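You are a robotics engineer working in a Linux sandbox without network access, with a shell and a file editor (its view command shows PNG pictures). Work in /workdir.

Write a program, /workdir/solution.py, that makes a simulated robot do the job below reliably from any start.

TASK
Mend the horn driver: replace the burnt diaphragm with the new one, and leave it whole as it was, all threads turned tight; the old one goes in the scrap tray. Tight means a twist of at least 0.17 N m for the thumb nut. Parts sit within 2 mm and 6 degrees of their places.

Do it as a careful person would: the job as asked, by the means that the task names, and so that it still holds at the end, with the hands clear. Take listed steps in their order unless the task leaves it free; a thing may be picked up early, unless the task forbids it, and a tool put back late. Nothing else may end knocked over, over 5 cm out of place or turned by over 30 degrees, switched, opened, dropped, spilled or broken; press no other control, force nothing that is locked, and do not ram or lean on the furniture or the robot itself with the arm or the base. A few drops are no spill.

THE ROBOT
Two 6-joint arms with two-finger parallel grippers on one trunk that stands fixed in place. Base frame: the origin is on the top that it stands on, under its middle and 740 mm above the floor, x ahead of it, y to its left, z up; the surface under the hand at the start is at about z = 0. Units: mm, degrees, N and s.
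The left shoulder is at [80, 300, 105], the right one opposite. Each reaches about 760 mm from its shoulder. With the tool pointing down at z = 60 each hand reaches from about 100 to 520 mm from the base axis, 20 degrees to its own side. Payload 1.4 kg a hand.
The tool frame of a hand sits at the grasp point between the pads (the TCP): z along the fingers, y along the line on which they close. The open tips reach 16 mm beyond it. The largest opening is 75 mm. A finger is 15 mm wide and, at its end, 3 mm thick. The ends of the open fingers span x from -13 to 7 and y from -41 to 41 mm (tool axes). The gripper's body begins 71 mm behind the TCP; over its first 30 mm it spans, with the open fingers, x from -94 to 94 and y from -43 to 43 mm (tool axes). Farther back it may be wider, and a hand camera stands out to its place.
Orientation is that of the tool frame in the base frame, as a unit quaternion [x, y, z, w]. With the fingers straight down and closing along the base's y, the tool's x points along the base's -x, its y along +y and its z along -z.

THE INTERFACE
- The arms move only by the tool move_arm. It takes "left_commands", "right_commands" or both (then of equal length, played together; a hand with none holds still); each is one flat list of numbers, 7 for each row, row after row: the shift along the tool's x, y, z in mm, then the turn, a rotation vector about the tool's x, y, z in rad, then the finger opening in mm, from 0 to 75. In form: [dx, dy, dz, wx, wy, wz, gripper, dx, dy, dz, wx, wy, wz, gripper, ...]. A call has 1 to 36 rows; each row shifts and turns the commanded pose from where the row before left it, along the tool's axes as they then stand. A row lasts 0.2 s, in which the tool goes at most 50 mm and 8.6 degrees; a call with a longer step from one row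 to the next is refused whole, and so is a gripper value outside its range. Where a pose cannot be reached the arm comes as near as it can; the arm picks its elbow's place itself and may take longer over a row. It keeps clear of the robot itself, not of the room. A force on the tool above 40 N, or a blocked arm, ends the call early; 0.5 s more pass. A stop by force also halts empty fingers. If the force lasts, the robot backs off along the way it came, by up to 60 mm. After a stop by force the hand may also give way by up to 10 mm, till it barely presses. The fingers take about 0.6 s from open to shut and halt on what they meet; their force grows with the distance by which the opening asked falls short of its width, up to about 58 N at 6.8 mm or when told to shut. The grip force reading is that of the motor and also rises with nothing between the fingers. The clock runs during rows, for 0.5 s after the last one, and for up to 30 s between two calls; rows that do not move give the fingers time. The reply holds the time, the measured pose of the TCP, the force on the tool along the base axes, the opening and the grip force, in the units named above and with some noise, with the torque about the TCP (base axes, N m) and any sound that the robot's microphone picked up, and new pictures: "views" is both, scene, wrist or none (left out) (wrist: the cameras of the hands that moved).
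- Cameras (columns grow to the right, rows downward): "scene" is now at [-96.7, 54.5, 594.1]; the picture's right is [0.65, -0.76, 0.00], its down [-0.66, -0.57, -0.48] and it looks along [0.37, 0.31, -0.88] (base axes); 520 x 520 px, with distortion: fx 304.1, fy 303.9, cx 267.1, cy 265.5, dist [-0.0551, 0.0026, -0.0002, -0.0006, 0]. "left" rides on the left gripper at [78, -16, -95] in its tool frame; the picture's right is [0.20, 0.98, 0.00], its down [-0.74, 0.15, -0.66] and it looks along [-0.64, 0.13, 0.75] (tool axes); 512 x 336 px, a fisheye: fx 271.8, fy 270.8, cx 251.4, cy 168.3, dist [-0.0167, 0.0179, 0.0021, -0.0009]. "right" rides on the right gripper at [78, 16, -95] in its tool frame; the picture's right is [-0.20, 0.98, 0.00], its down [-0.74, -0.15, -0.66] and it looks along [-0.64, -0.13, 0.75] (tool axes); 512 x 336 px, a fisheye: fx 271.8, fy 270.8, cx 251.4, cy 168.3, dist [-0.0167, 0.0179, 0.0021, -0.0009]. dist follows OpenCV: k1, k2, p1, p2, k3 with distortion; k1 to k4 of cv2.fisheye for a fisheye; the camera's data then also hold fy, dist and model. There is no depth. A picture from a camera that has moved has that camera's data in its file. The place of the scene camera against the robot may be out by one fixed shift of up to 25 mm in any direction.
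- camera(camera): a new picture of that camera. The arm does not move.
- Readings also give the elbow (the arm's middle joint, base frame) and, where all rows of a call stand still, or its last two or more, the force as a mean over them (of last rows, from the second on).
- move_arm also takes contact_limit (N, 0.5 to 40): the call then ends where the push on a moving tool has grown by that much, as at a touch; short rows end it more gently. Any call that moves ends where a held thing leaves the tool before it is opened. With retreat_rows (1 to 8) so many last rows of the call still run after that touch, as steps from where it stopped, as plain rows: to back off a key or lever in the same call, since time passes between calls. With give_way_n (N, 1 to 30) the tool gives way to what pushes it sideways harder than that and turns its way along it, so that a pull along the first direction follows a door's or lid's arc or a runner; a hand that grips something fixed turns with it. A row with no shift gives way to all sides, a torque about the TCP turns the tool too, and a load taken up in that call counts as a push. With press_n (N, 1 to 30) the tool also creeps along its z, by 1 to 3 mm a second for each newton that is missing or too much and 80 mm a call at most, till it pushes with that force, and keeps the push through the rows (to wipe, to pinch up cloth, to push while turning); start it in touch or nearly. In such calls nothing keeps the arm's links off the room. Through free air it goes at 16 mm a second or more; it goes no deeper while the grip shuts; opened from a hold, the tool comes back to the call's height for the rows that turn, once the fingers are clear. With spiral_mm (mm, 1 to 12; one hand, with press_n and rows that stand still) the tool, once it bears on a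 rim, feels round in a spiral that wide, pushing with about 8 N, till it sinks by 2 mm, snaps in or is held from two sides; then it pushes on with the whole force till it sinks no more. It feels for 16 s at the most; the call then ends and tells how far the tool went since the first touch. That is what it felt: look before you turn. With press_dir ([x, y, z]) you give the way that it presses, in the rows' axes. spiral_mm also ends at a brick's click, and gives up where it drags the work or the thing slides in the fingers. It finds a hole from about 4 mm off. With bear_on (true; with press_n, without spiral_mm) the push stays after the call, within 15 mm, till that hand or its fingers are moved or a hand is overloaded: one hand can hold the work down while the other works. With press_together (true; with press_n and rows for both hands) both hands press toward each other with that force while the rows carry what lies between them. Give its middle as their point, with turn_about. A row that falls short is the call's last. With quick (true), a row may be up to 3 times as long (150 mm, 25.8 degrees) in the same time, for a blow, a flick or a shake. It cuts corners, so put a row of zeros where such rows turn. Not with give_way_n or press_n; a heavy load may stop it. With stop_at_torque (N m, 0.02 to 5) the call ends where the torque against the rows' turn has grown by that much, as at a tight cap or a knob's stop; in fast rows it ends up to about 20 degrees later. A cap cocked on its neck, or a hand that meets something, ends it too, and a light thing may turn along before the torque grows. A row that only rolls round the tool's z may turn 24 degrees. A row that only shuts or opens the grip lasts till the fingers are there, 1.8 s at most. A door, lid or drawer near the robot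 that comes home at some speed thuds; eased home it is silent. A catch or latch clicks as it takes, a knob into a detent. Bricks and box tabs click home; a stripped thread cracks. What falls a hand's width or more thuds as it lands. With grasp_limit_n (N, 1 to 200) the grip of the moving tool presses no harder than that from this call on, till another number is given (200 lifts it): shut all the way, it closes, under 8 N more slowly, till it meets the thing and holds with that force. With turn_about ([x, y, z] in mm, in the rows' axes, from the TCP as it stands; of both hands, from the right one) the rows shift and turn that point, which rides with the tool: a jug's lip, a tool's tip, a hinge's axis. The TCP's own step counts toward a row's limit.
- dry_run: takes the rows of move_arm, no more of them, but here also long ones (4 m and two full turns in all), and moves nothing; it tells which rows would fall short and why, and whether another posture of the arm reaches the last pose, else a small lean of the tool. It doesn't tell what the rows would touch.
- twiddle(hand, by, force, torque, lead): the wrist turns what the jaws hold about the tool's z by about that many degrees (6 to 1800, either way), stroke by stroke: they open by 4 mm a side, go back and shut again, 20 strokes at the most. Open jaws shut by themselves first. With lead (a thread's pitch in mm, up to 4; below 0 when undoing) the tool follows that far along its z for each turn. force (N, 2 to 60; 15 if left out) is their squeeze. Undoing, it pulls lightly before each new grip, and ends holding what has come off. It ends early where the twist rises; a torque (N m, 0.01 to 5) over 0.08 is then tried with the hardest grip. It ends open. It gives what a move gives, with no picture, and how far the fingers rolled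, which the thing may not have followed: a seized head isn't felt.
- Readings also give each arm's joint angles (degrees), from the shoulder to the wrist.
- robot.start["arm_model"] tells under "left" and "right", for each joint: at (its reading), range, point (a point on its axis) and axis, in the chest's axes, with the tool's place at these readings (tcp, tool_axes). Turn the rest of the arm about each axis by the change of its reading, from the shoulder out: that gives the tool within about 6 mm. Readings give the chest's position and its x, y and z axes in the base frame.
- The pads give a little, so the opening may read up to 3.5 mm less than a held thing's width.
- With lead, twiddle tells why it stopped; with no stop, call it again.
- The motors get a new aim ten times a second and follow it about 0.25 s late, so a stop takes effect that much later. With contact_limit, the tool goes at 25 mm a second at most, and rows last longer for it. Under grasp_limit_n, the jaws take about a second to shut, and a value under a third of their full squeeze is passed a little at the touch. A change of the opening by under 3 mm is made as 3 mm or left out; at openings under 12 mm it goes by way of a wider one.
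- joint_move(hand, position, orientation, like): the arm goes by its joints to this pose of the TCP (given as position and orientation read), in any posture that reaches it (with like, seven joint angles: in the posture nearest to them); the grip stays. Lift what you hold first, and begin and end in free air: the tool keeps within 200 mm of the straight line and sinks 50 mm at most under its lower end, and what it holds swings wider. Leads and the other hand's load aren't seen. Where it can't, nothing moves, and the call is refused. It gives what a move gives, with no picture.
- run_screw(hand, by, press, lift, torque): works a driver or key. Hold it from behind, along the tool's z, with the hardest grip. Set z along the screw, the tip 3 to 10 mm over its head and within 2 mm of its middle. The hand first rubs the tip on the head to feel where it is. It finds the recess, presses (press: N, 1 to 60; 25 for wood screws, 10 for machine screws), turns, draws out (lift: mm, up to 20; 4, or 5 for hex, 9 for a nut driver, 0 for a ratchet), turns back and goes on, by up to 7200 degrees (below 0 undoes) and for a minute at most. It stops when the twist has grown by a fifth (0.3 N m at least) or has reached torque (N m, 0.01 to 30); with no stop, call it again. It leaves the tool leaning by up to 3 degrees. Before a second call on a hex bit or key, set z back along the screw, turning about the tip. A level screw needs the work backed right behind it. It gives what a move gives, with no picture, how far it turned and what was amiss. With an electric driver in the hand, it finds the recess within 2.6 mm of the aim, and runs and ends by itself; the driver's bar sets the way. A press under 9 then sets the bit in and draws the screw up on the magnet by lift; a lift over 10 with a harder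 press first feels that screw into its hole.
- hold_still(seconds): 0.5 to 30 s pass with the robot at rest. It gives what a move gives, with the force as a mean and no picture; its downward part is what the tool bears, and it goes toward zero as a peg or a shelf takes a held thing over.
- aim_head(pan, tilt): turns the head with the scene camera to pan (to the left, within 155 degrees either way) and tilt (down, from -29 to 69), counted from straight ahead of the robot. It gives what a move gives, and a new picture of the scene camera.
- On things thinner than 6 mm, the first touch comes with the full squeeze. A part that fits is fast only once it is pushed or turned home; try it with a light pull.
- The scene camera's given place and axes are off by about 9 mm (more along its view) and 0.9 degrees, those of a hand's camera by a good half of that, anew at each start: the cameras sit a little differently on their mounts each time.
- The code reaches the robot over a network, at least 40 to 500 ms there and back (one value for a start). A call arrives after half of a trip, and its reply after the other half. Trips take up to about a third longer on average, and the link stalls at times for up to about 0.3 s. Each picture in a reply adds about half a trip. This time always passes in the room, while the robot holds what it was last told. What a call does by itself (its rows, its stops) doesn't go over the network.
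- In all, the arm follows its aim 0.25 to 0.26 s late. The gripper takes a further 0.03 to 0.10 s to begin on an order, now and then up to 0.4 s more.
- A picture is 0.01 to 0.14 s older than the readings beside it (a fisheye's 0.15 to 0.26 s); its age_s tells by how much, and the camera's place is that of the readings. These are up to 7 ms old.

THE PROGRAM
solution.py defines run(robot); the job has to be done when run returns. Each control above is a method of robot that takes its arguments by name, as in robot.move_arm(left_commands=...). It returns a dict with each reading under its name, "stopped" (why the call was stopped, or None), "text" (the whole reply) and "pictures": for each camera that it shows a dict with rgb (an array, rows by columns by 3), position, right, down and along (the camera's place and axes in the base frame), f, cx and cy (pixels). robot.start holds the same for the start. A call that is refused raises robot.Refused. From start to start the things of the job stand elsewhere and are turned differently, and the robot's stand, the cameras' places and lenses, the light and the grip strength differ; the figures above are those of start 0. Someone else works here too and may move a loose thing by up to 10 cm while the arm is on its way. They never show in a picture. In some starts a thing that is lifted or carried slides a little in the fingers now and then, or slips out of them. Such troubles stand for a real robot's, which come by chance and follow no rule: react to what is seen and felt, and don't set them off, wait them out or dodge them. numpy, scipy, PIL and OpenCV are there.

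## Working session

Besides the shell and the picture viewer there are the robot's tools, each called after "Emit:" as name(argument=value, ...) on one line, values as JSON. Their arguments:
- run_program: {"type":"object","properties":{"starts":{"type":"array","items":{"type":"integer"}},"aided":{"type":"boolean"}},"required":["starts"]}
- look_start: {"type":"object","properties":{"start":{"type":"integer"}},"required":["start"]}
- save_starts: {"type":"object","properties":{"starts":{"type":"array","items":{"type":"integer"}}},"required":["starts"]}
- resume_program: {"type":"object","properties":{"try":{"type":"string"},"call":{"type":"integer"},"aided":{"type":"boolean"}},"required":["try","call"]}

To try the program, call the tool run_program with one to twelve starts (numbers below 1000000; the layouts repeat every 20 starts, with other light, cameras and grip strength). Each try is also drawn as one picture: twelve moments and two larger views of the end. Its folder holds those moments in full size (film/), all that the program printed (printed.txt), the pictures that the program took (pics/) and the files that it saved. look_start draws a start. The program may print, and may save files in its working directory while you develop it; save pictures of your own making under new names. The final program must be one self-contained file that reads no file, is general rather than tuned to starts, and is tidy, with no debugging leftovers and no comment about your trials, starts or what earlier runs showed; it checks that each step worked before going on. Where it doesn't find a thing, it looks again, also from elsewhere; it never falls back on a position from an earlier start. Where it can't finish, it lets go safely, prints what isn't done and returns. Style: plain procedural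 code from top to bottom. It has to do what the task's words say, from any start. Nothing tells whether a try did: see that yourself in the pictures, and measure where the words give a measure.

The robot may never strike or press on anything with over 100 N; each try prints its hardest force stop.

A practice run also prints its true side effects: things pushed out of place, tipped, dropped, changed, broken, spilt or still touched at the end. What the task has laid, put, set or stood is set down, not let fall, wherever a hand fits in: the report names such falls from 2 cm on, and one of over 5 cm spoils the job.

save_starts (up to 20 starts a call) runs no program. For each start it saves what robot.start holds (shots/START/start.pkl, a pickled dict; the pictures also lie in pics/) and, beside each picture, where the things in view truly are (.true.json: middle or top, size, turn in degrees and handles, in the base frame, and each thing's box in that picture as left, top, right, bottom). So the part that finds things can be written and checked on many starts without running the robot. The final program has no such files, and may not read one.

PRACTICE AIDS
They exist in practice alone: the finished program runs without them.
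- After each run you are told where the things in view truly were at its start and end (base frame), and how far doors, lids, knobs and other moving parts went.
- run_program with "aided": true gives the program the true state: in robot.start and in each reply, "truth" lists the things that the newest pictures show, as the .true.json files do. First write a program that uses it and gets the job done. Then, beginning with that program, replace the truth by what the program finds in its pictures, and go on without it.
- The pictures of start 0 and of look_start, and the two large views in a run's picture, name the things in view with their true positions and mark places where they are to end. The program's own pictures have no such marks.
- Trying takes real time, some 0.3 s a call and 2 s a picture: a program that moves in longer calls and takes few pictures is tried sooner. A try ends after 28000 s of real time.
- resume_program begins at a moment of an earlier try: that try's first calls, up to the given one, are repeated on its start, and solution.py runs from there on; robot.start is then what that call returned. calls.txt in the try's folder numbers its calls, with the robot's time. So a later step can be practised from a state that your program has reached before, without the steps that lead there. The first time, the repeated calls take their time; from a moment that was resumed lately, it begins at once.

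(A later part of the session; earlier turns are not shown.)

View /workdir/pics/m0.png

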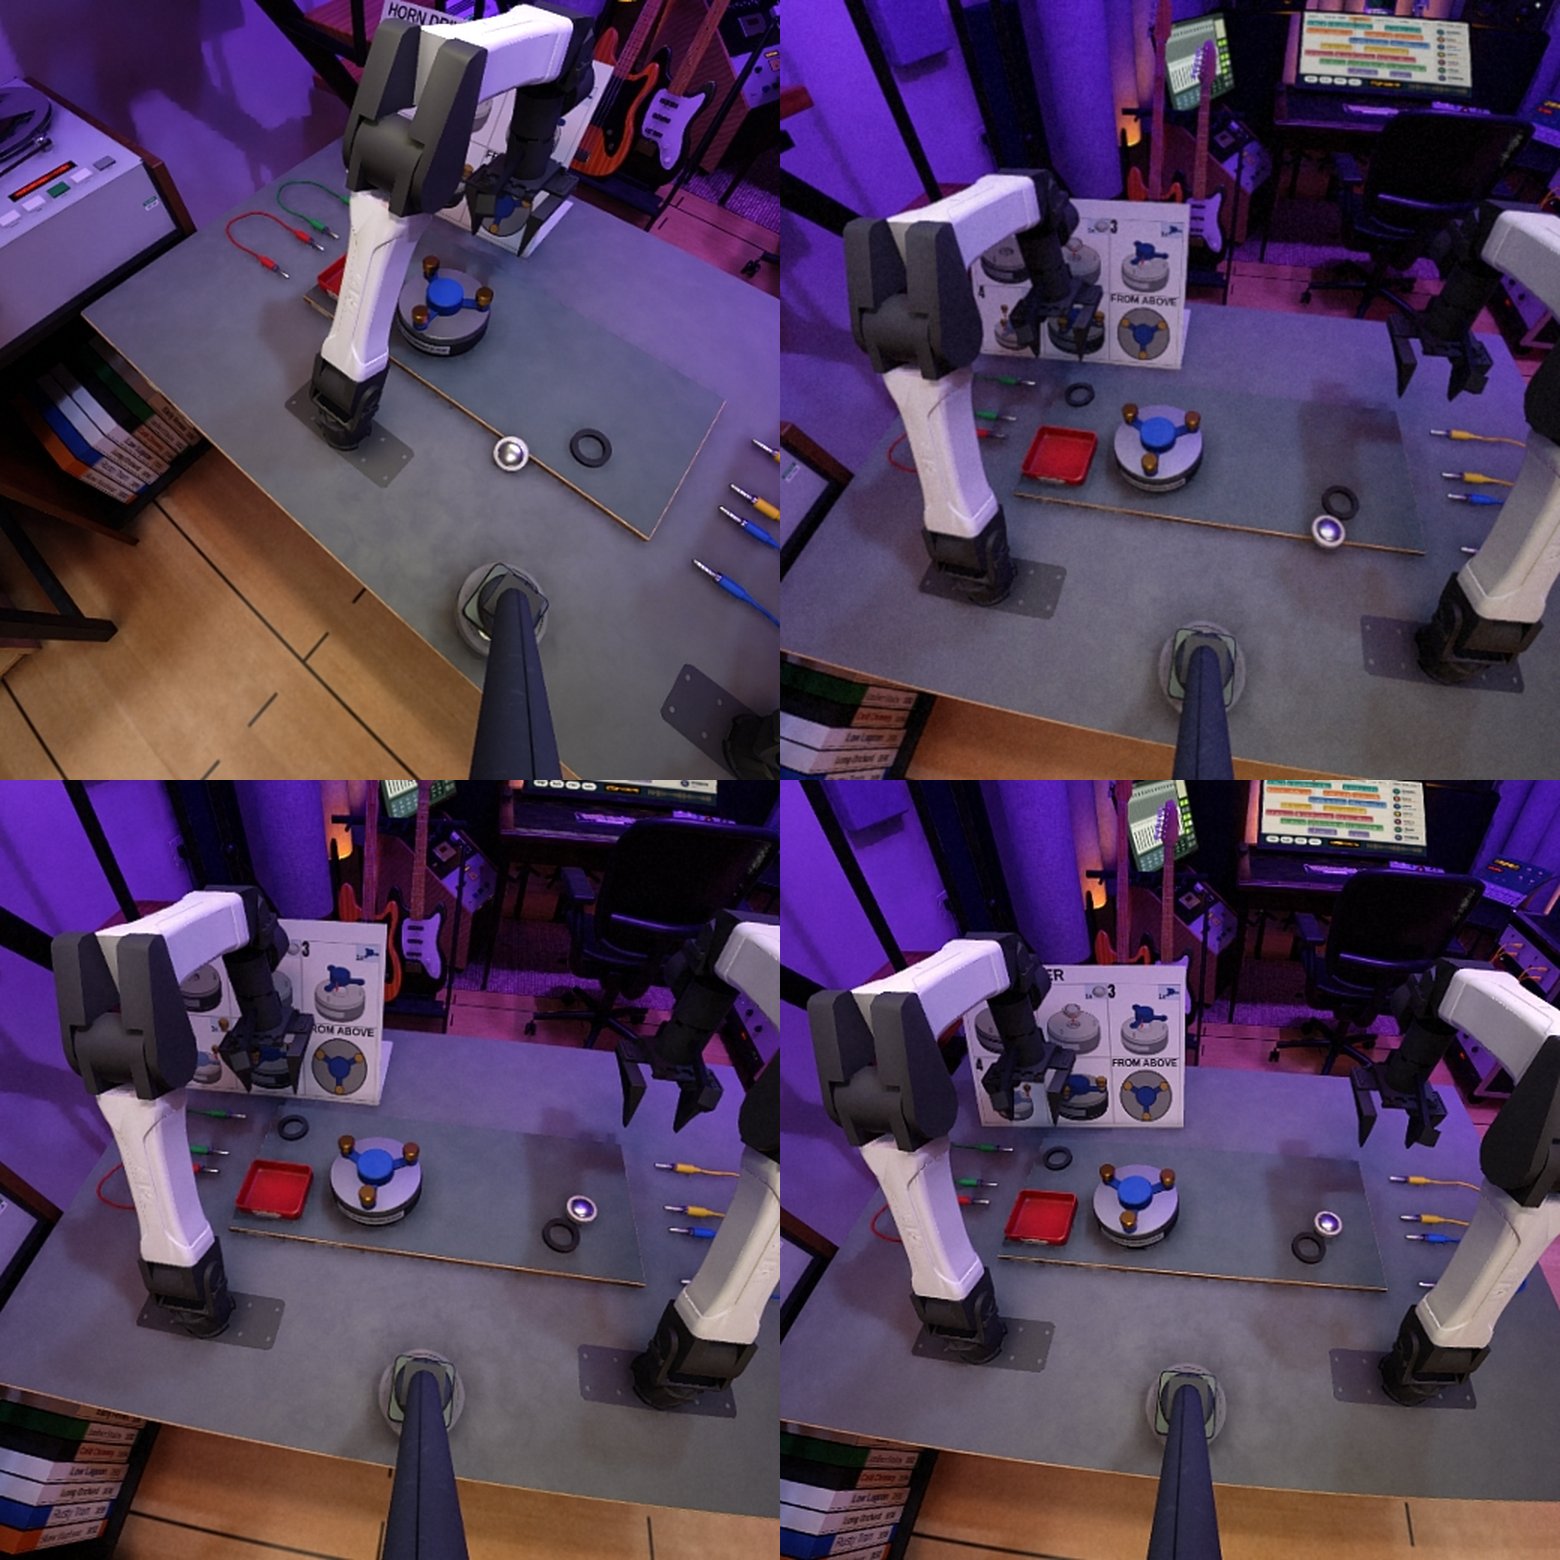

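```bash
mkdir -p /workdir/dev; cd /workdir; cat > dev/base.py <<'EOF'
import numpy as np, cv2, math
from scipy.spatial.transform import Rotation as Rot
DOWN = np.array([[-1.,0,0],[0,1,0],[0,0,-1]])
S = {}
def note(robot, r):
    S['last'] = r
    return r
def pose(hand):
    r = S['last']
    return np.array(r[hand+'_position'],float), Rot.from_quat(r[hand+'_orientation']).as_matrix()
def rz(d): return Rot.from_euler('z', d, degrees=True).as_matrix()
def ry(d): return Rot.from_euler('y', d, degrees=True).as_matrix()
def rx(d): return Rot.from_euler('x', d, degrees=True).as_matrix()
def rows_between(p0,R0,p1,R1,grip,step=30,turn=7):
    rv = Rot.from_matrix(R0.T@R1).as_rotvec()
    n = max(1,int(math.ceil(max(np.linalg.norm(p1-p0)/step, np.degrees(np.linalg.norm(rv))/turn))))
    out=[]
    for i in range(n):
        R = R0@Rot.from_rotvec(rv*i/n).as_matrix()
        out += list(R.T@(p1-p0)/n)+list(rv/n)+[grip]
    return [float(v) for v in out]
def goto(robot,hand,p,R,grip,**kw):
    p0,R0 = pose(hand)
    rows = rows_between(p0,R0,np.array(p,float),R,grip)
    r = note(robot, robot.move_arm(**{hand+'_commands':rows},**kw))
    q,Q = pose(hand)
    print('goto',np.round(p,1),'->',q,'rot err',np.round(Rot.from_matrix(Q@R.T).as_rotvec(degrees=True),1),r['stopped'],r[hand+'_wrist_force'],r[hand+'_joint angles'])
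    return r
EOF
cat dev/base.py > solution.py; cat >> solution.py <<'EOF'
def run(robot):
    note(robot, robot.start)
    print(robot.start.get('truth'))
    h='left'
    goto(robot,h,[380,300,200],DOWN,75)
    r=goto(robot,h,[440,310,150],ry(-45)@DOWN,75,views='wrist')
    print(r['text'])
    goto(robot,h,[430,400,150],ry(-45)@DOWN,75,views='wrist')
    goto(robot,h,[430,220,150],ry(-45)@DOWN,75,views='wrist')
    goto(robot,h,[430,300,80],ry(-45)@DOWN,75,views='wrist')
    goto(robot,h,[380,250,200],DOWN,75)
    goto(robot,h,[285,105,160],DOWN,75,views='wrist')
    goto(robot,h,[250,105,130],DOWN,75,views='wrist')
    goto(robot,h,[250,105,130],ry(25)@DOWN,75,views='wrist')
    goto(robot,h,[230,260,130],DOWN,75,views='wrist')
    goto(robot,h,[200,420,200],DOWN,75,views='wrist')
    note(robot, robot.aim_head(pan=22,tilt=40))
    h='right'
    goto(robot,h,[193,-156,120],DOWN,75,views='wrist')
    goto(robot,h,[193,-156,65],DOWN,75,views='wrist')
    goto(robot,h,[193,-156,65],DOWN,0,views='wrist')
    goto(robot,h,[170,-156,65],DOWN,75,views='wrist')
EOF
```

```text
(no output)
```

Emit:
run_program(starts=[1], aided=true)

```text
start 1: the program ran to its end; ended at 32 s after 16 calls; force stops 0; side effects: none; picture: runs/003_start1/film.png
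truly, at the start (base frame, mm): new diaphragm middle [193.0, -156.0, 27.0], turned -21.0 degrees; driver back cap middle [271.0, 105.0, 80.0], turned -90.0 degrees; thumb nut middle [229.0, 105.0, 86.0], turned -90.0 degrees; thumb nut middle [313.0, 57.0, 86.0], turned -90.0 degrees; thumb nut middle [313.0, 153.0, 86.0], turned -90.0 degrees; scrap tray inside top [255.0, 260.0, 20.0], turned -90.0 degrees; yellow patch plug middle [413.0, -394.0, 7.0], turned 0.0 degrees; green patch plug middle [413.0, 414.0, 7.0], turned 180.0 degrees; yellow patch plug middle [327.0, -394.0, 7.0], turned 0.0 degrees; scrap tray middle [255.0, 260.0, 29.0], turned -90.0 degrees; driver leaflet middle [584.0, 318.0, 133.0], turned -88.0 degrees; green patch plug middle [327.0, 414.0, 7.0], turned -180.0 degrees; blue patch plug middle [288.0, -394.0, 7.0], turned 0.0 degrees; red patch plug middle [288.0, 414.0, 7.0], turned 180.0 degrees; horn driver magnet middle [285.0, 105.0, 49.0], turned -90.0 degrees; yellow patch lead middle [370.0, -500.0, 3.0]
truly, at the end (base frame, mm): new diaphragm middle [193.0, -156.0, 27.0], turned -21.0 degrees; driver back cap middle [271.0, 105.0, 80.0], turned -90.0 degrees; thumb nut middle [229.0, 105.0, 86.0], turned -90.0 degrees; thumb nut middle [313.0, 57.0, 86.0], turned -90.0 degrees; thumb nut middle [313.0, 153.0, 86.0], turned -90.0 degrees; scrap tray inside top [255.0, 260.0, 20.0], turned -90.0 degrees; red patch plug middle [202.0, 414.0, 7.0], turned -180.0 degrees; scrap tray middle [255.0, 260.0, 29.0], turned -90.0 degrees; red patch plug middle [288.0, 414.0, 7.0], turned 180.0 degrees; green patch plug middle [327.0, 414.0, 7.0], turned -180.0 degrees; driver board middle [315.0, 10.0, 12.0], turned -90.0 degrees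; red patch lead middle [245.0, 520.0, 3.0]; blue patch plug middle [202.0, -394.0, 7.0], turned 0.0 degrees; green patch plug middle [413.0, 414.0, 7.0], turned 180.0 degrees; blue patch plug middle [288.0, -394.0, 7.0], turned 0.0 degrees; green patch lead middle [370.0, 520.0, 3.0]
 310.3, 156.5]
left_orientation: [0.0, 0.922, 0.003, 0.387]
left_wrist_force: [1.2, 0.3, 1.5]
left_wrist_torque: [0.01, 0.02, 0.01]
left_width: 75.1
left_finger_force: 0.1
left_joint angles: [-1.8, -7.4, 0.0, 113.5, 28.4, 89.0, -1.4]
left_elbow: [46.0, 300.1, 367.3]
right_position: [397.0, -295.0, 124.5]
right_orientation: [0.001, 1.0, 0.004, -0.008]
right_wrist_force: [0.0, -0.2, -0.6]
right_wrist_torque: [-0.01, 0.02, 0.02]
right_width: 75.1
right_finger_force: 0.1
right_joint angles: [0.5, 25.5, 0.0, 73.6, 81.9, 89.5, 0.7]
right_elbow: [194.1, -298.8, 343.1]
left joints allow a turn about the tool's z of: [120.0, -120.0]
chest position: [-0.1, -0.2, 104.8]
chest axes: [[1.0, 0.0, 0.0], [0.0, 1.0, 0.0], [0.0, 0.0, 1.0]]
head pan, tilt: [9.4, 51.0]
goto [430 400 150] -> [429.3 399.8 149.2] rot err [ 0.3 -0.5 -0. ] None [-1.6, -0.5, -1.6] [-19.5, -5.4, 0.0, 113.2, 28.2, 76.4, -14.0]
goto [430 220 150] -> [430.5 224.  150.3] rot err [-0.4 -0.2 -0.4] None [-2.7, 0.8, -2.2] [14.7, -6.6, 0.0, 113.9, 28.3, 99.8, 10.5]
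goto [430 300  80] -> [430.5 296.8  87.8] rot err [-0.2 -0.4  0.3] None [0.5, -0.3, 0.9] [0.6, -6.3, 0.0, 128.5, 12.5, 90.5, 0.8]
goto [380 250 200] -> [385.6 258.4 180.9] rot err [ 0.5 -5.   0.1] None [-2.9, 0.9, -3.2] [6.9, 19.7, 0.0, 67.9, 87.5, 91.1, 6.9]
goto [285 105 160] -> [286.3 106.1 160.3] rot err [ 0.   0.  -0.3] None [1.4, -0.4, 1.2] [35.7, 14.0, 0.0, 80.8, 85.2, 90.0, 35.3]
goto [250 105 130] -> [251.6 104.2 130.1] rot err [0.1 0.2 0. ] None [2.1, -1.5, 2.0] [39.7, 7.7, 0.0, 95.3, 77.3, 89.9, 39.7]
goto [250 105 130] -> [245.3 103.4 128.1] rot err [-0.2 -8.7  0.3] None [-1.7, -0.5, -0.7] [35.5, 18.1, 0.0, 87.6, 87.6, 80.4, 34.6]
goto [230 260 130] -> [231.9 255.9 127.6] rot err [-0.5  1.1 -0.1] None [2.2, -0.1, 0.6] [11.1, -10.2, 0.0, 113.6, 77.8, 89.4, 11.0]
goto [200 420 200] -> [211.5 358.9 168.7] rot err [-0.5  0.3  0.2] None [0.2, -0.9, -0.3] [-17.0, -13.5, 0.0, 106.5, 87.5, 89.7, -16.8]
goto [ 193 -156  120] -> [ 193.5 -154.7  120.5] rot err [ 0.5  0.6 -0.2] None [0.5, 0.2, 1.1] [38.7, -9.2, 0.0, 114.2, 75.2, 89.2, 38.9]
goto [ 193 -156   65] -> [ 192.8 -156.5   68.2] rot err [ 0.5 -0.5 -0.1] None [0.3, 0.3, 1.6] [39.0, -8.9, 0.0, 125.7, 62.5, 90.0, 39.1]
goto [ 193 -156   65] -> [ 193.3 -156.7   63.9] rot err [-0.3 -0.1  0. ] None [-0.4, -0.2, 1.1] [39.2, -7.8, 0.0, 125.9, 62.1, 90.3, 39.2]
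goto [ 170 -156   65] -> [ 172.1 -155.7   62.4] rot err [-0.3  0.1  0.1] None [0.3, 0.5, 0.5] [43.0, -11.1, 0.0, 128.9, 62.5, 90.2, 42.8]
```

```bash
cd /workdir; ls runs/003_start1 runs/003_start1/pics | tr '\n' ' '; head -c 300 runs/003_start1/calls.txt; cat > dev/mont.py <<'EOF'
import sys
from PIL import Image, ImageDraw
def mont(files,out,cols=2,scale=1.5,crop=None):
    ims=[Image.open(f).convert('RGB') for f in files]
    if crop: ims=[i.crop(crop) for i in ims]
    w=int(max(i.width for i in ims)*scale);h=int(max(i.height for i in ims)*scale)
    W=Image.new('RGB',(w*cols,h*((len(ims)+cols-1)//cols)))
    for k,i in enumerate(ims):
        i=i.resize((int(i.width*scale),int(i.height*scale)),Image.LANCZOS)
        ImageDraw.Draw(i).text((3,3),files[k].split('/')[-1],fill=(255,255,0))
        W.paste(i,((k%cols)*w,(k//cols)*h))
    W.save(out)
if __name__=='__main__':
    a=sys.argv[1:]
    crop=None
    if a[0].startswith('crop='): crop=tuple(int(v) for v in a.pop(0)[5:].split(','))
    mont(a[3:],a[0],int(a[1]),float(a[2]),crop)
EOF
python3 dev/mont.py pics/a.png 2 1.5 $(ls runs/003_start1/pics/*left.png | sed -n 2,5p); python3 dev/mont.py pics/b.png 2 1.5 $(ls runs/003_start1/pics/*left.png | sed -n 6,9p);  python3 dev/mont.py pics/c.png 2 1.5 $(ls runs/003_start1/pics/*right.png | sed -n 2,5p)
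```

```text
runs/003_start1: calls.txt film film.png pics printed.txt solution.py  runs/003_start1/pics: 000_left.json 000_left.png 000_right.json 000_right.png 000_scene.json 000_scene.png 002_left.json 002_left.png 003_left.json 003_left.png 005_left.json 005_left.png 006_left.json 006_left.png 009_left.json 009_left.png 010_left.json 010_left.png 011_left.json 011_left.png 013_left.json 013_left.png 014_left.json 014_left.png 015_scene.json 015_scene.png 016_right.json 016_right.png 017_right.json 017_right.png 018_right.json 018_right.png 020_right.json 020_right.png 1 1.1 s move_arm
2 3.4 s move_arm
3 5.3 s move_arm
4 7.6 s move_arm
5 9.5 s move_arm
6 12.0 s move_arm
7 14.3 s move_arm
8 15.7 s move_arm
9 17.6 s move_arm
10 19.9 s move_arm
11 21.9 s move_arm
12 23.7 s aim_head
13 26.6 s move_arm
14 28.1 s move_arm
15 30.0 s move_arm
16 31.7 s move_arm
```

View /workdir/pics/a.png

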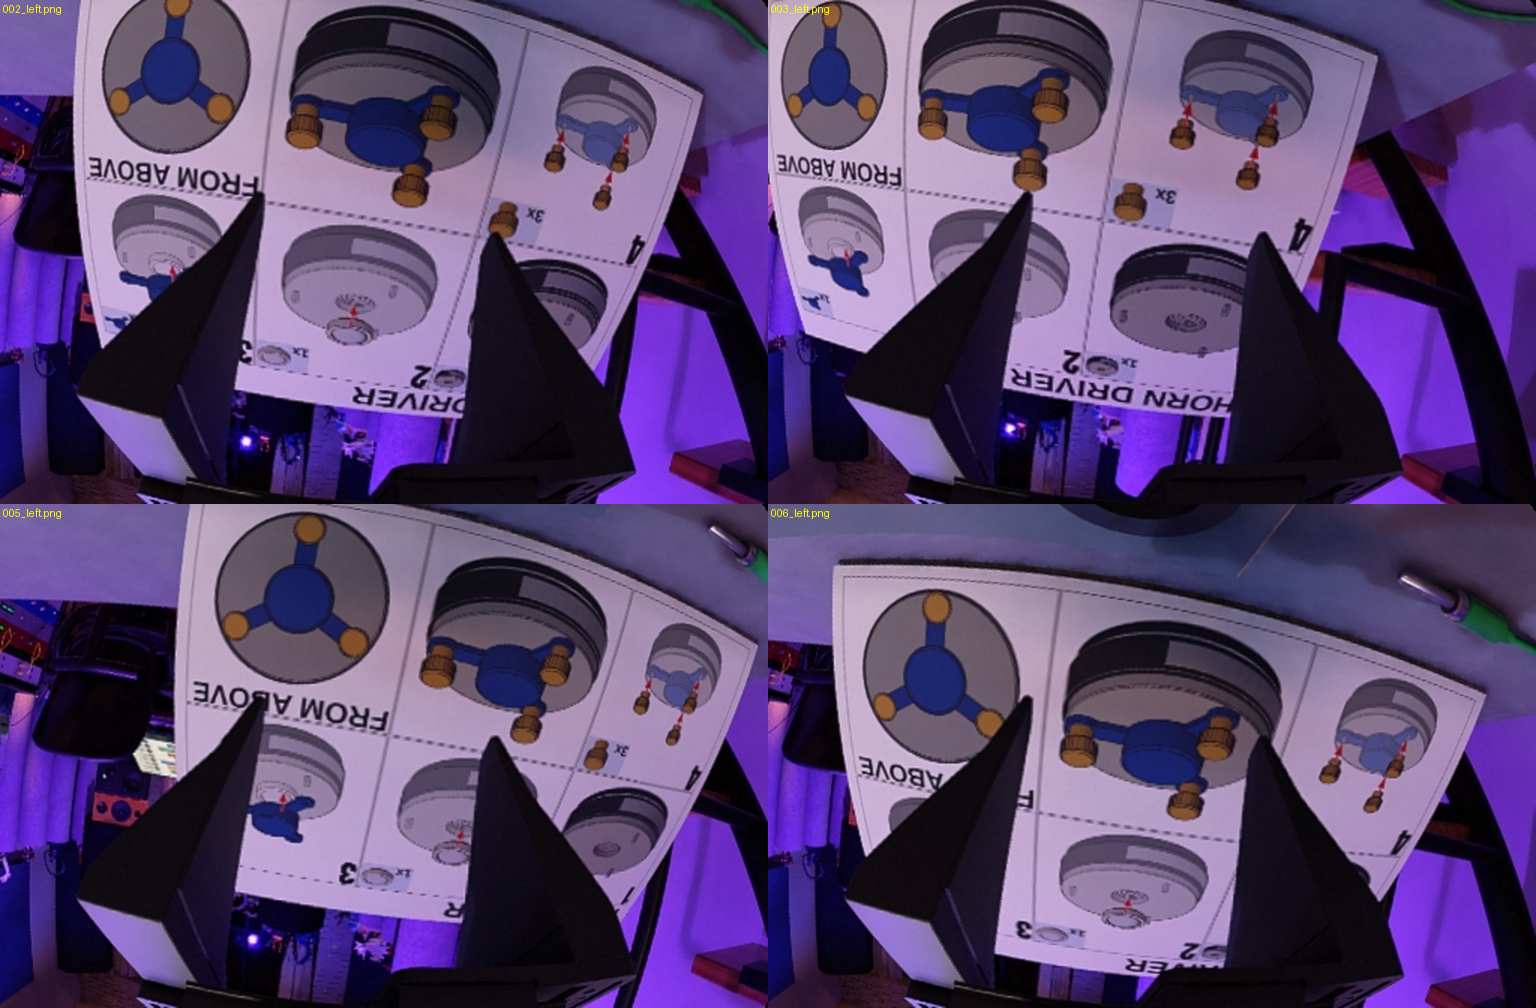

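View /workdir/pics/b.png

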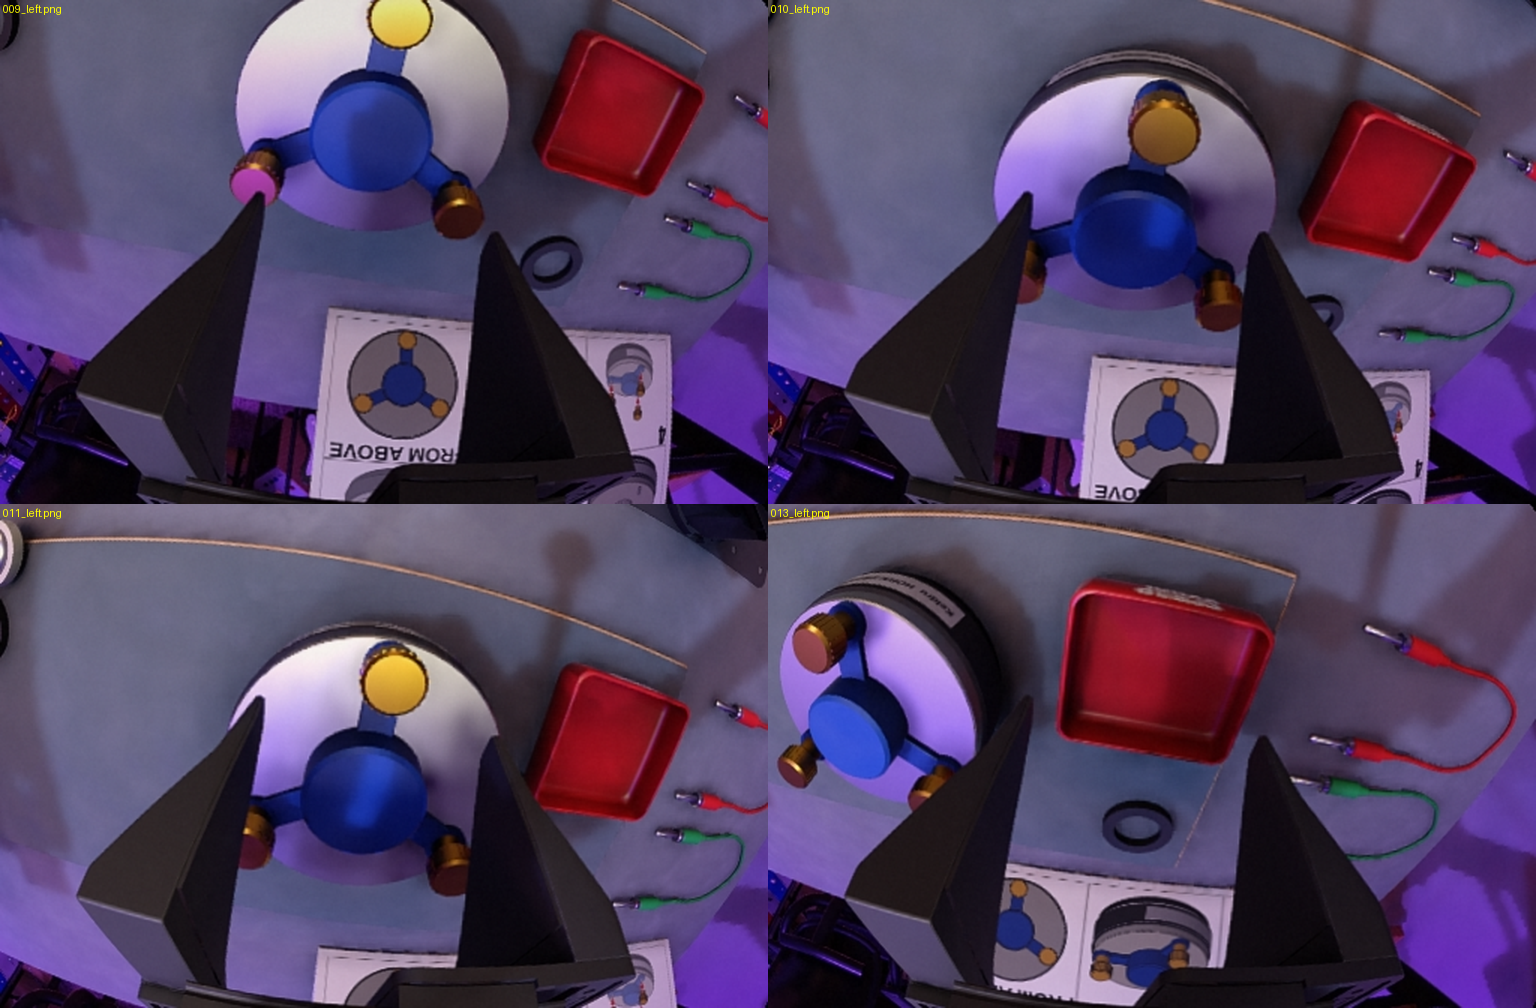

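View /workdir/pics/c.png

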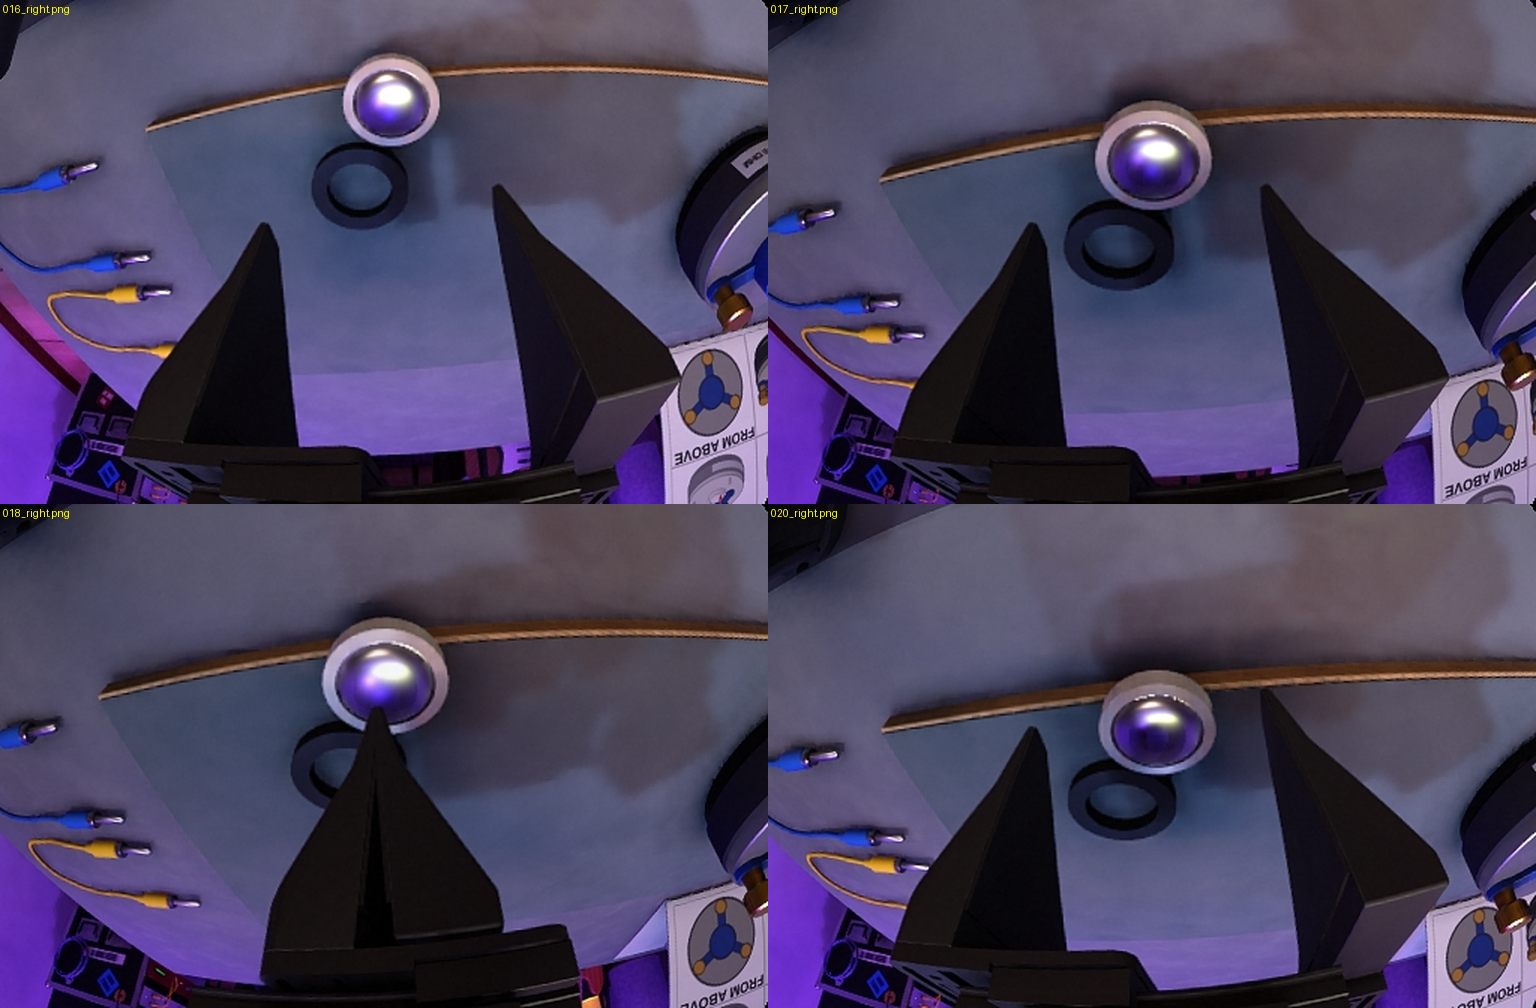

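```bash
cd /workdir; python3 -c "
from PIL import Image
a=Image.open('runs/003_start1/pics/002_left.png').crop((175,135,305,255)).rotate(180).resize((780,720),Image.BICUBIC)
b=Image.open('runs/003_start1/pics/003_left.png').crop((215,145,345,265)).rotate(180).resize((780,720),Image.BICUBIC)
W=Image.new('RGB',(1560,720));W.paste(a,(0,0));W.paste(b,(780,0));W.save('pics/a.png')"; head -c 1500 runs/003_start1/printed.txt | tail -c 300; grep goto runs/003_start1/printed.txt | head -2
```

```text
 [0.0, 14.0]}, {'name': 'scrap tray', 'centre': [255.0, 260.0, 29.0], 'size': [100.0, 90.0, 26.0], 'yaw': -90.0, 'tilt': 0, 'foot_top_z': [16.0, 42.0]}, {'name': 'driver leaflet', 'centre': [584.0, 318.0, 133.0], 'size': [420.0, 193.0, 265.0], 'yaw': -88.0, 'tilt': 0, 'foot_top_z': [0.0, 265.0]}, {'goto [380 300 200] -> [389.3 295.7 149.4] rot err [-0.3  1.1  0.1] None [-0.1, -0.7, -1.4] [0.5, 24.4, 0.0, 69.4, 87.2, 89.7, 0.6]
goto [440 310 150] -> [438.6 310.3 156.5] rot err [ 0.3 -0.5  0.1] None [1.2, 0.3, 1.5] [-1.8, -7.4, 0.0, 113.5, 28.4, 89.0, -1.4]
```

View /workdir/pics/a.png

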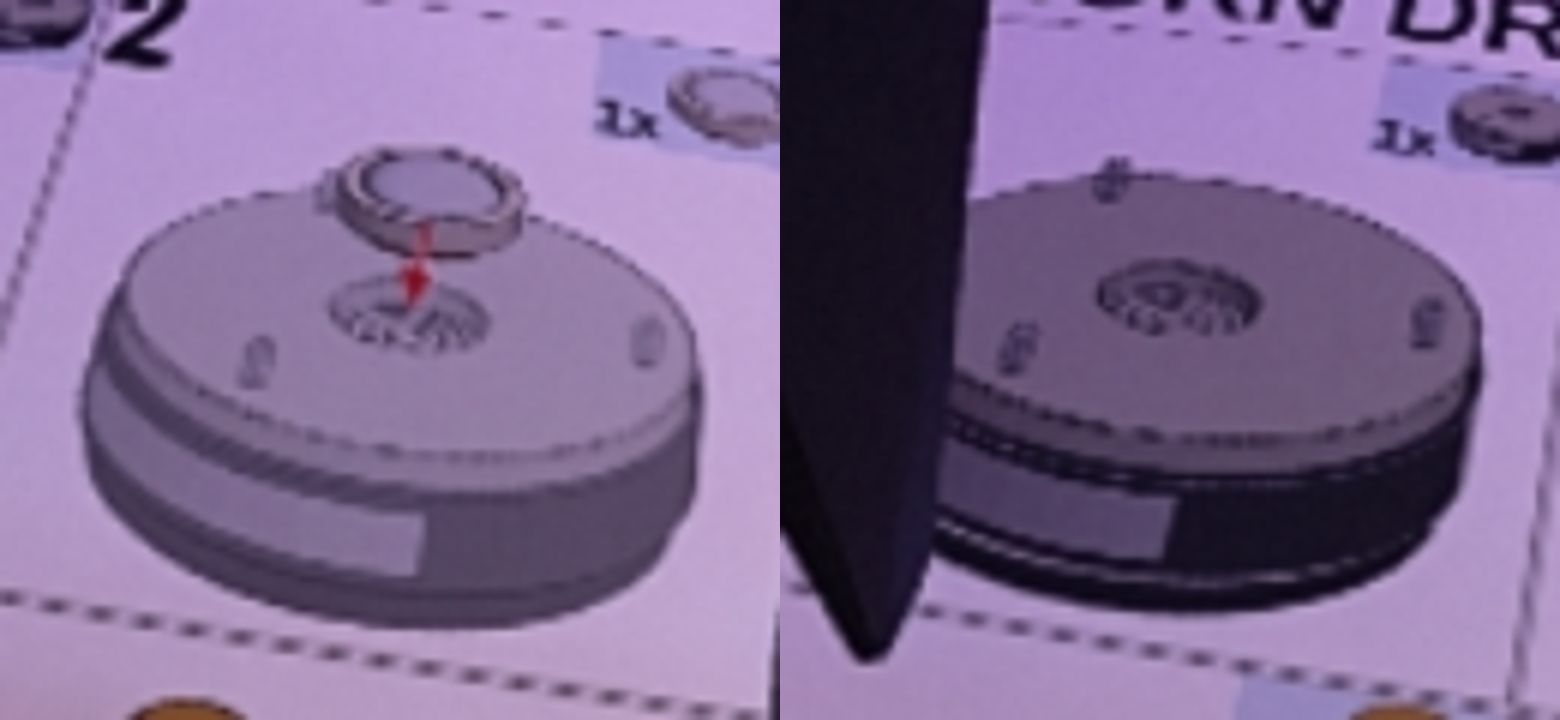

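```bash
cd /workdir; cat dev/base.py > solution.py; cat >> solution.py <<'EOF'
import pickle
def run(robot):
    note(robot, robot.start)
    h='left'
    log=[]
    def g(*a,**k):
        r=goto(robot,h,*a,**k); log.append(r); return r
    g([340,230,145],DOWN,75)
    g([285,105,145],DOWN,75,views='wrist')
    def step(v,n,lab):
        out=[]
        for i in range(n):
            p0,_=pose(h)
            note(robot,robot.move_arm(left_commands=list(v)+[0,0,0,75]))
            p,_=pose(h); out.append(np.round(p-p0,1).tolist())
        print(lab,out)
    step([0,0,0],2,'zero')
    step([1,0,0],6,'x+1')
    step([-1,0,0],6,'x-1')
    step([0,1,0],6,'y+1')
    step([0,-1,0],6,'y-1')
    step([0,0,1],6,'z+1')
    step([0,0,-1],6,'z-1')
    print(robot.dry_run(left_commands=[0,0,-100,0,0,0,75])['text'][:600])
    for a in [0,40,80,120,150,-40,-70]:
        g([285,105,135],rz(a-35)@DOWN,75)
        g([285,105,135],rz(a-35)@DOWN,75,views='wrist')
    for w in [75,60,45,30,15,0]:
        g([285,105,135],DOWN,w)
        g([285,105,135],DOWN,w,views='wrist')
    pickle.dump(log,open('log.pkl','wb'))
EOF
```

```text
(no output)
```

Emit:
run_program(starts=[1])

```text
start 1: the program ran to its end; ended at 90 s after 67 calls; force stops 0; side effects: none; picture: runs/004_start1/film.png
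truly, at the start (base frame, mm): new diaphragm middle [193.0, -156.0, 27.0], turned -21.0 degrees; driver back cap middle [271.0, 105.0, 80.0], turned -90.0 degrees; thumb nut middle [229.0, 105.0, 86.0], turned -90.0 degrees; thumb nut middle [313.0, 57.0, 86.0], turned -90.0 degrees; thumb nut middle [313.0, 153.0, 86.0], turned -90.0 degrees; scrap tray inside top [255.0, 260.0, 20.0], turned -90.0 degrees; yellow patch plug middle [413.0, -394.0, 7.0], turned 0.0 degrees; green patch plug middle [413.0, 414.0, 7.0], turned 180.0 degrees; yellow patch plug middle [327.0, -394.0, 7.0], turned 0.0 degrees; scrap tray middle [255.0, 260.0, 29.0], turned -90.0 degrees; driver leaflet middle [584.0, 318.0, 133.0], turned -88.0 degrees; green patch plug middle [327.0, 414.0, 7.0], turned -180.0 degrees; blue patch plug middle [288.0, -394.0, 7.0], turned 0.0 degrees; red patch plug middle [288.0, 414.0, 7.0], turned 180.0 degrees; horn driver magnet middle [285.0, 105.0, 49.0], turned -90.0 degrees; yellow patch lead middle [370.0, -500.0, 3.0]
truly, at the end (base frame, mm): new diaphragm middle [193.0, -156.0, 27.0], turned -21.0 degrees; driver back cap middle [271.0, 105.0, 80.0], turned -90.0 degrees; thumb nut middle [229.0, 105.0, 86.0], turned -90.0 degrees; thumb nut middle [313.0, 57.0, 86.0], turned -90.0 degrees; thumb nut middle [313.0, 153.0, 86.0], turned -90.0 degrees; scrap tray inside top [255.0, 260.0, 20.0], turned -90.0 degrees; horn driver magnet middle [285.0, 105.0, 49.0], turned -90.0 degrees; yellow patch plug middle [413.0, -394.0, 7.0], turned 0.0 degrees; driver board middle [315.0, 10.0, 12.0], turned -90.0 degrees; yellow patch plug middle [327.0, -394.0, 7.0], turned 0.0 degrees; blue patch plug middle [288.0, -394.0, 7.0], turned 0.0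 degrees; scrap tray middle [255.0, 260.0, 29.0], turned -90.0 degrees; yellow patch lead middle [370.0, -500.0, 3.0]; blue patch plug middle [202.0, -394.0, 7.0], turned 0.0 degrees; blue patch lead middle [245.0, -500.0, 3.0]; red patch plug middle [288.0, 414.0, 7.0], turned 180.0 degrees
.0, 117.2]
goto [285 105 135] -> [286.9 108.  134.7] rot err [-0.  -0.2 -0.3] None [-0.1, 0.5, -0.1] [32.7, 0.4, 0.0, 102.0, 77.5, 90.0, 117.4]
goto [285 105 135] -> [287.  108.  134.2] rot err [ -0.2  -0.1 -30.1] None [0.9, -0.8, 1.2] [32.6, 0.4, 0.0, 102.2, 77.3, 89.9, 117.5]
goto [285 105 135] -> [287.  108.1 134.1] rot err [ -0.1  -0.1 -30.1] None [1.1, -1.2, 0.8] [32.6, 0.4, 0.0, 102.2, 77.4, 89.9, 117.5]
goto [285 105 135] -> [286.7 105.6 133.4] rot err [0.  0.4 1.3] None [1.5, -1.4, -0.2] [44.6, 14.3, 0.0, 86.5, 79.4, 89.7, -29.3]
goto [285 105 135] -> [284.6 104.6 135.5] rot err [-0.4  0.  -0.2] None [2.2, -1.7, 1.0] [45.1, 13.6, 0.0, 86.9, 79.2, 89.7, -30.1]
goto [285 105 135] -> [284.1 104.5 135.4] rot err [0.2 0.3 0.2] None [1.7, -1.4, 1.0] [48.1, 10.7, 0.0, 90.5, 79.1, 89.9, -56.7]
goto [285 105 135] -> [283.6 106.3 135.1] rot err [-0.  -0.2 -0.2] None [2.0, -1.0, 1.0] [48.1, 9.8, 0.0, 91.6, 78.5, 90.1, -57.1]
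goto [285 105 135] -> [286.  103.5 134.6] rot err [ 0.  -0.2 -1.5] None [1.4, -1.7, 0.8] [36.3, 13.6, 0.0, 87.1, 79.1, 90.2, 34.8]
goto [285 105 135] -> [285.8 102.8 134.7] rot err [ 0.2 -0.2  0.1] None [0.2, -1.0, 0.0] [36.2, 13.6, 0.0, 87.1, 79.3, 90.2, 36.4]
goto [285 105 135] -> [283.7 106.7 134.1] rot err [0.1 0.1 0.6] None [0.7, -0.7, 1.1] [35.8, 12.8, 0.0, 88.3, 79.1, 90.1, 36.4]
goto [285 105 135] -> [283.4 106.9 134.2] rot err [0.2 0.2 0.6] None [-1.6, 1.0, -1.4] [35.8, 12.8, 0.0, 88.2, 79.2, 90.0, 36.4]
goto [285 105 135] -> [284.1 105.8 135.6] rot err [ 0.  -0.1  0. ] None [-2.0, 2.3, -2.1] [35.9, 12.8, 0.0, 87.8, 79.2, 90.0, 35.9]
goto [285 105 135] -> [285.7 105.3 137. ] rot err [-0.3 -0.3 -0.1] None [-1.6, 0.2, -0.2] [35.8, 12.8, 0.0, 87.5, 79.2, 90.0, 35.8]
goto [285 105 135] -> [285.7 104.5 136.2] rot err [-0.3 -0.2 -0.1] None [-1.3, 0.9, -0.1] [35.9, 13.1, 0.0, 87.4, 79.2, 89.9, 35.8]
goto [285 105 135] -> [285.5 104.5 135.4] rot err [-0.1  0.  -0.1] None [-0.3, 0.8, -1.2] [35.9, 13.3, 0.0, 87.3, 79.3, 89.9, 35.8]
goto [285 105 135] -> [285.2 105.2 135.3] rot err [0.  0.2 0. ] None [1.1, -0.5, 0.7] [35.8, 13.4, 0.0, 87.3, 79.4, 89.9, 35.8]
goto [285 105 135] -> [284.5 104.1 134.9] rot err [ 0.   0.2 -0.2] None [-1.3, 1.4, -0.9] [36.1, 13.4, 0.0, 87.3, 79.4, 89.9, 35.8]
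goto [285 105 135] -> [285.4 104.7 134.1] rot err [0.  0.1 0. ] None [0.8, -0.3, 0.5] [35.9, 13.4, 0.0, 87.6, 79.1, 90.0, 35.9]
goto [285 105 135] -> [285.3 104.8 134.2] rot err [0.  0.1 0. ] None [-0.1, -0.7, 0.6] [35.9, 13.4, 0.0, 87.6, 79.2, 90.0, 35.9]
```

```bash
cd /workdir; head -22 runs/004_start1/printed.txt; python3 dev/mont.py pics/a.png 3 1 $(ls runs/004_start1/pics/*left.png | sed -n 2,13p)
```

```text
goto [340 230 145] -> [343.7 229.6 143.5] rot err [-0.3  0.1  0. ] None [2.8, -0.2, 1.0] [11.9, 14.1, 0.0, 84.6, 81.4, 89.7, 11.9]
goto [285 105 145] -> [278.9 108.5 145.7] rot err [-0.2  0.2 -0.2] None [-3.0, 3.1, -1.5] [36.0, 11.9, 0.0, 86.7, 81.4, 89.7, 35.8]
zero [[0.1, -0.8, 0.3], [0.0, -0.1, 0.0]]
x+1 [[-0.3, -0.1, 0.1], [0.2, -0.1, 0.0], [-0.6, -0.7, 0.0], [-0.1, -0.2, 0.0], [-0.7, -0.9, 0.3], [-0.6, -0.7, -0.1]]
x-1 [[0.2, 0.2, -0.1], [0.0, 0.0, 0.1], [0.3, 0.3, -0.1], [0.8, 0.7, 0.0], [0.8, -0.8, 0.2], [0.1, -0.1, 0.1]]
y+1 [[0.1, 0.6, 0.1], [0.7, 0.1, 0.2], [0.3, 0.5, 0.1], [0.2, 0.5, -0.1], [0.7, 1.0, -0.2], [0.6, 1.1, 0.2]]
y-1 [[-0.1, -0.2, -0.1], [0.0, -0.1, 0.0], [-0.2, -0.5, -0.2], [-0.7, -0.6, 0.2], [0.1, 0.0, -0.2], [0.5, -0.6, 0.3]]
z+1 [[0.1, -0.3, -0.1], [0.0, 0.0, 0.0], [0.4, -0.1, -0.8], [0.1, -0.3, -0.7], [0.1, 0.2, -0.7], [-0.1, 0.0, -0.5]]
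z-1 [[-0.2, -0.3, -0.6], [-0.1, 0.1, 0.0], [-0.1, 0.0, 0.0], [-0.5, 0.0, 0.2], [-0.4, 0.4, 0.2], [0.0, 0.4, 1.0]]
left hand would fall short: row 1 (row 1: joint 4 at its end (1 is at the shoulder); short by 75.0 mm and 0.0 degrees; no clear posture reaches the last pose from here; it does with the tool turned by [-30.0, 0.0, 0.0] degrees about the base axes)
goto [285 105 135] -> [283.6 107.4 136.6] rot err [0.6 0.3 0.8] None [-1.2, 1.8, -0.6] [40.0, 15.4, 0.0, 84.6, 80.7, 90.2, 5.9]
goto [285 105 135] -> [287.  104.2 135.6] rot err [-0.1 -0.4  0.4] None [-0.4, 1.1, -0.3] [40.1, 15.4, 0.0, 84.6, 79.5, 90.2, 5.5]
goto [285 105 135] -> [285.3 100.9 132. ] rot err [ 0.2  0.4 -1.8] None [2.5, -1.6, 2.1] [36.1, 13.7, 0.0, 87.6, 79.0, 89.9, 39.3]
goto [285 105 135] -> [286.1 104.1 134.3] rot err [ 0.  -0.1  0.3] None [1.5, -0.7, 0.6] [35.4, 12.9, 0.0, 88.1, 79.0, 90.0, 40.7]
goto [285 105 135] -> [284.8 105.1 136. ] rot err [-0.   0.1 -0.3] None [0.6, -1.2, 0.6] [32.6, 7.0, 0.0, 94.7, 78.3, 89.9, 77.3]
goto [285 105 135] -> [283.7 105.6 136.2] rot err [-0.2 -0.1 -0.1] None [2.2, -2.3, 0.5] [32.6, 6.5, 0.0, 95.3, 78.1, 89.9, 77.5]
goto [285 105 135] -> [287.1 108.5 134.8] rot err [-0.  -0.2 -0.4] None [1.1, 0.4, -0.7] [32.6, 0.4, 0.0, 102.0, 77.5, 90.0, 117.2]
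goto [285 105 135] -> [286.9 108.  134.7] rot err [-0.  -0.2 -0.3] None [-0.1, 0.5, -0.1] [32.7, 0.4, 0.0, 102.0, 77.5, 90.0, 117.4]
goto [285 105 135] -> [287.  108.  134.2] rot err [ -0.2  -0.1 -30.1] None [0.9, -0.8, 1.2] [32.6, 0.4, 0.0, 102.2, 77.3, 89.9, 117.5]
goto [285 105 135] -> [287.  108.1 134.1] rot err [ -0.1  -0.1 -30.1] None [1.1, -1.2, 0.8] [32.6, 0.4, 0.0, 102.2, 77.4, 89.9, 117.5]
goto [285 105 135] -> [286.7 105.6 133.4] rot err [0.  0.4 1.3] None [1.5, -1.4, -0.2] [44.6, 14.3, 0.0, 86.5, 79.4, 89.7, -29.3]
goto [285 105 135] -> [284.6 104.6 135.5] rot err [-0.4  0.  -0.2] None [2.2, -1.7, 1.0] [45.1, 13.6, 0.0, 86.9, 79.2, 89.7, -30.1]
```

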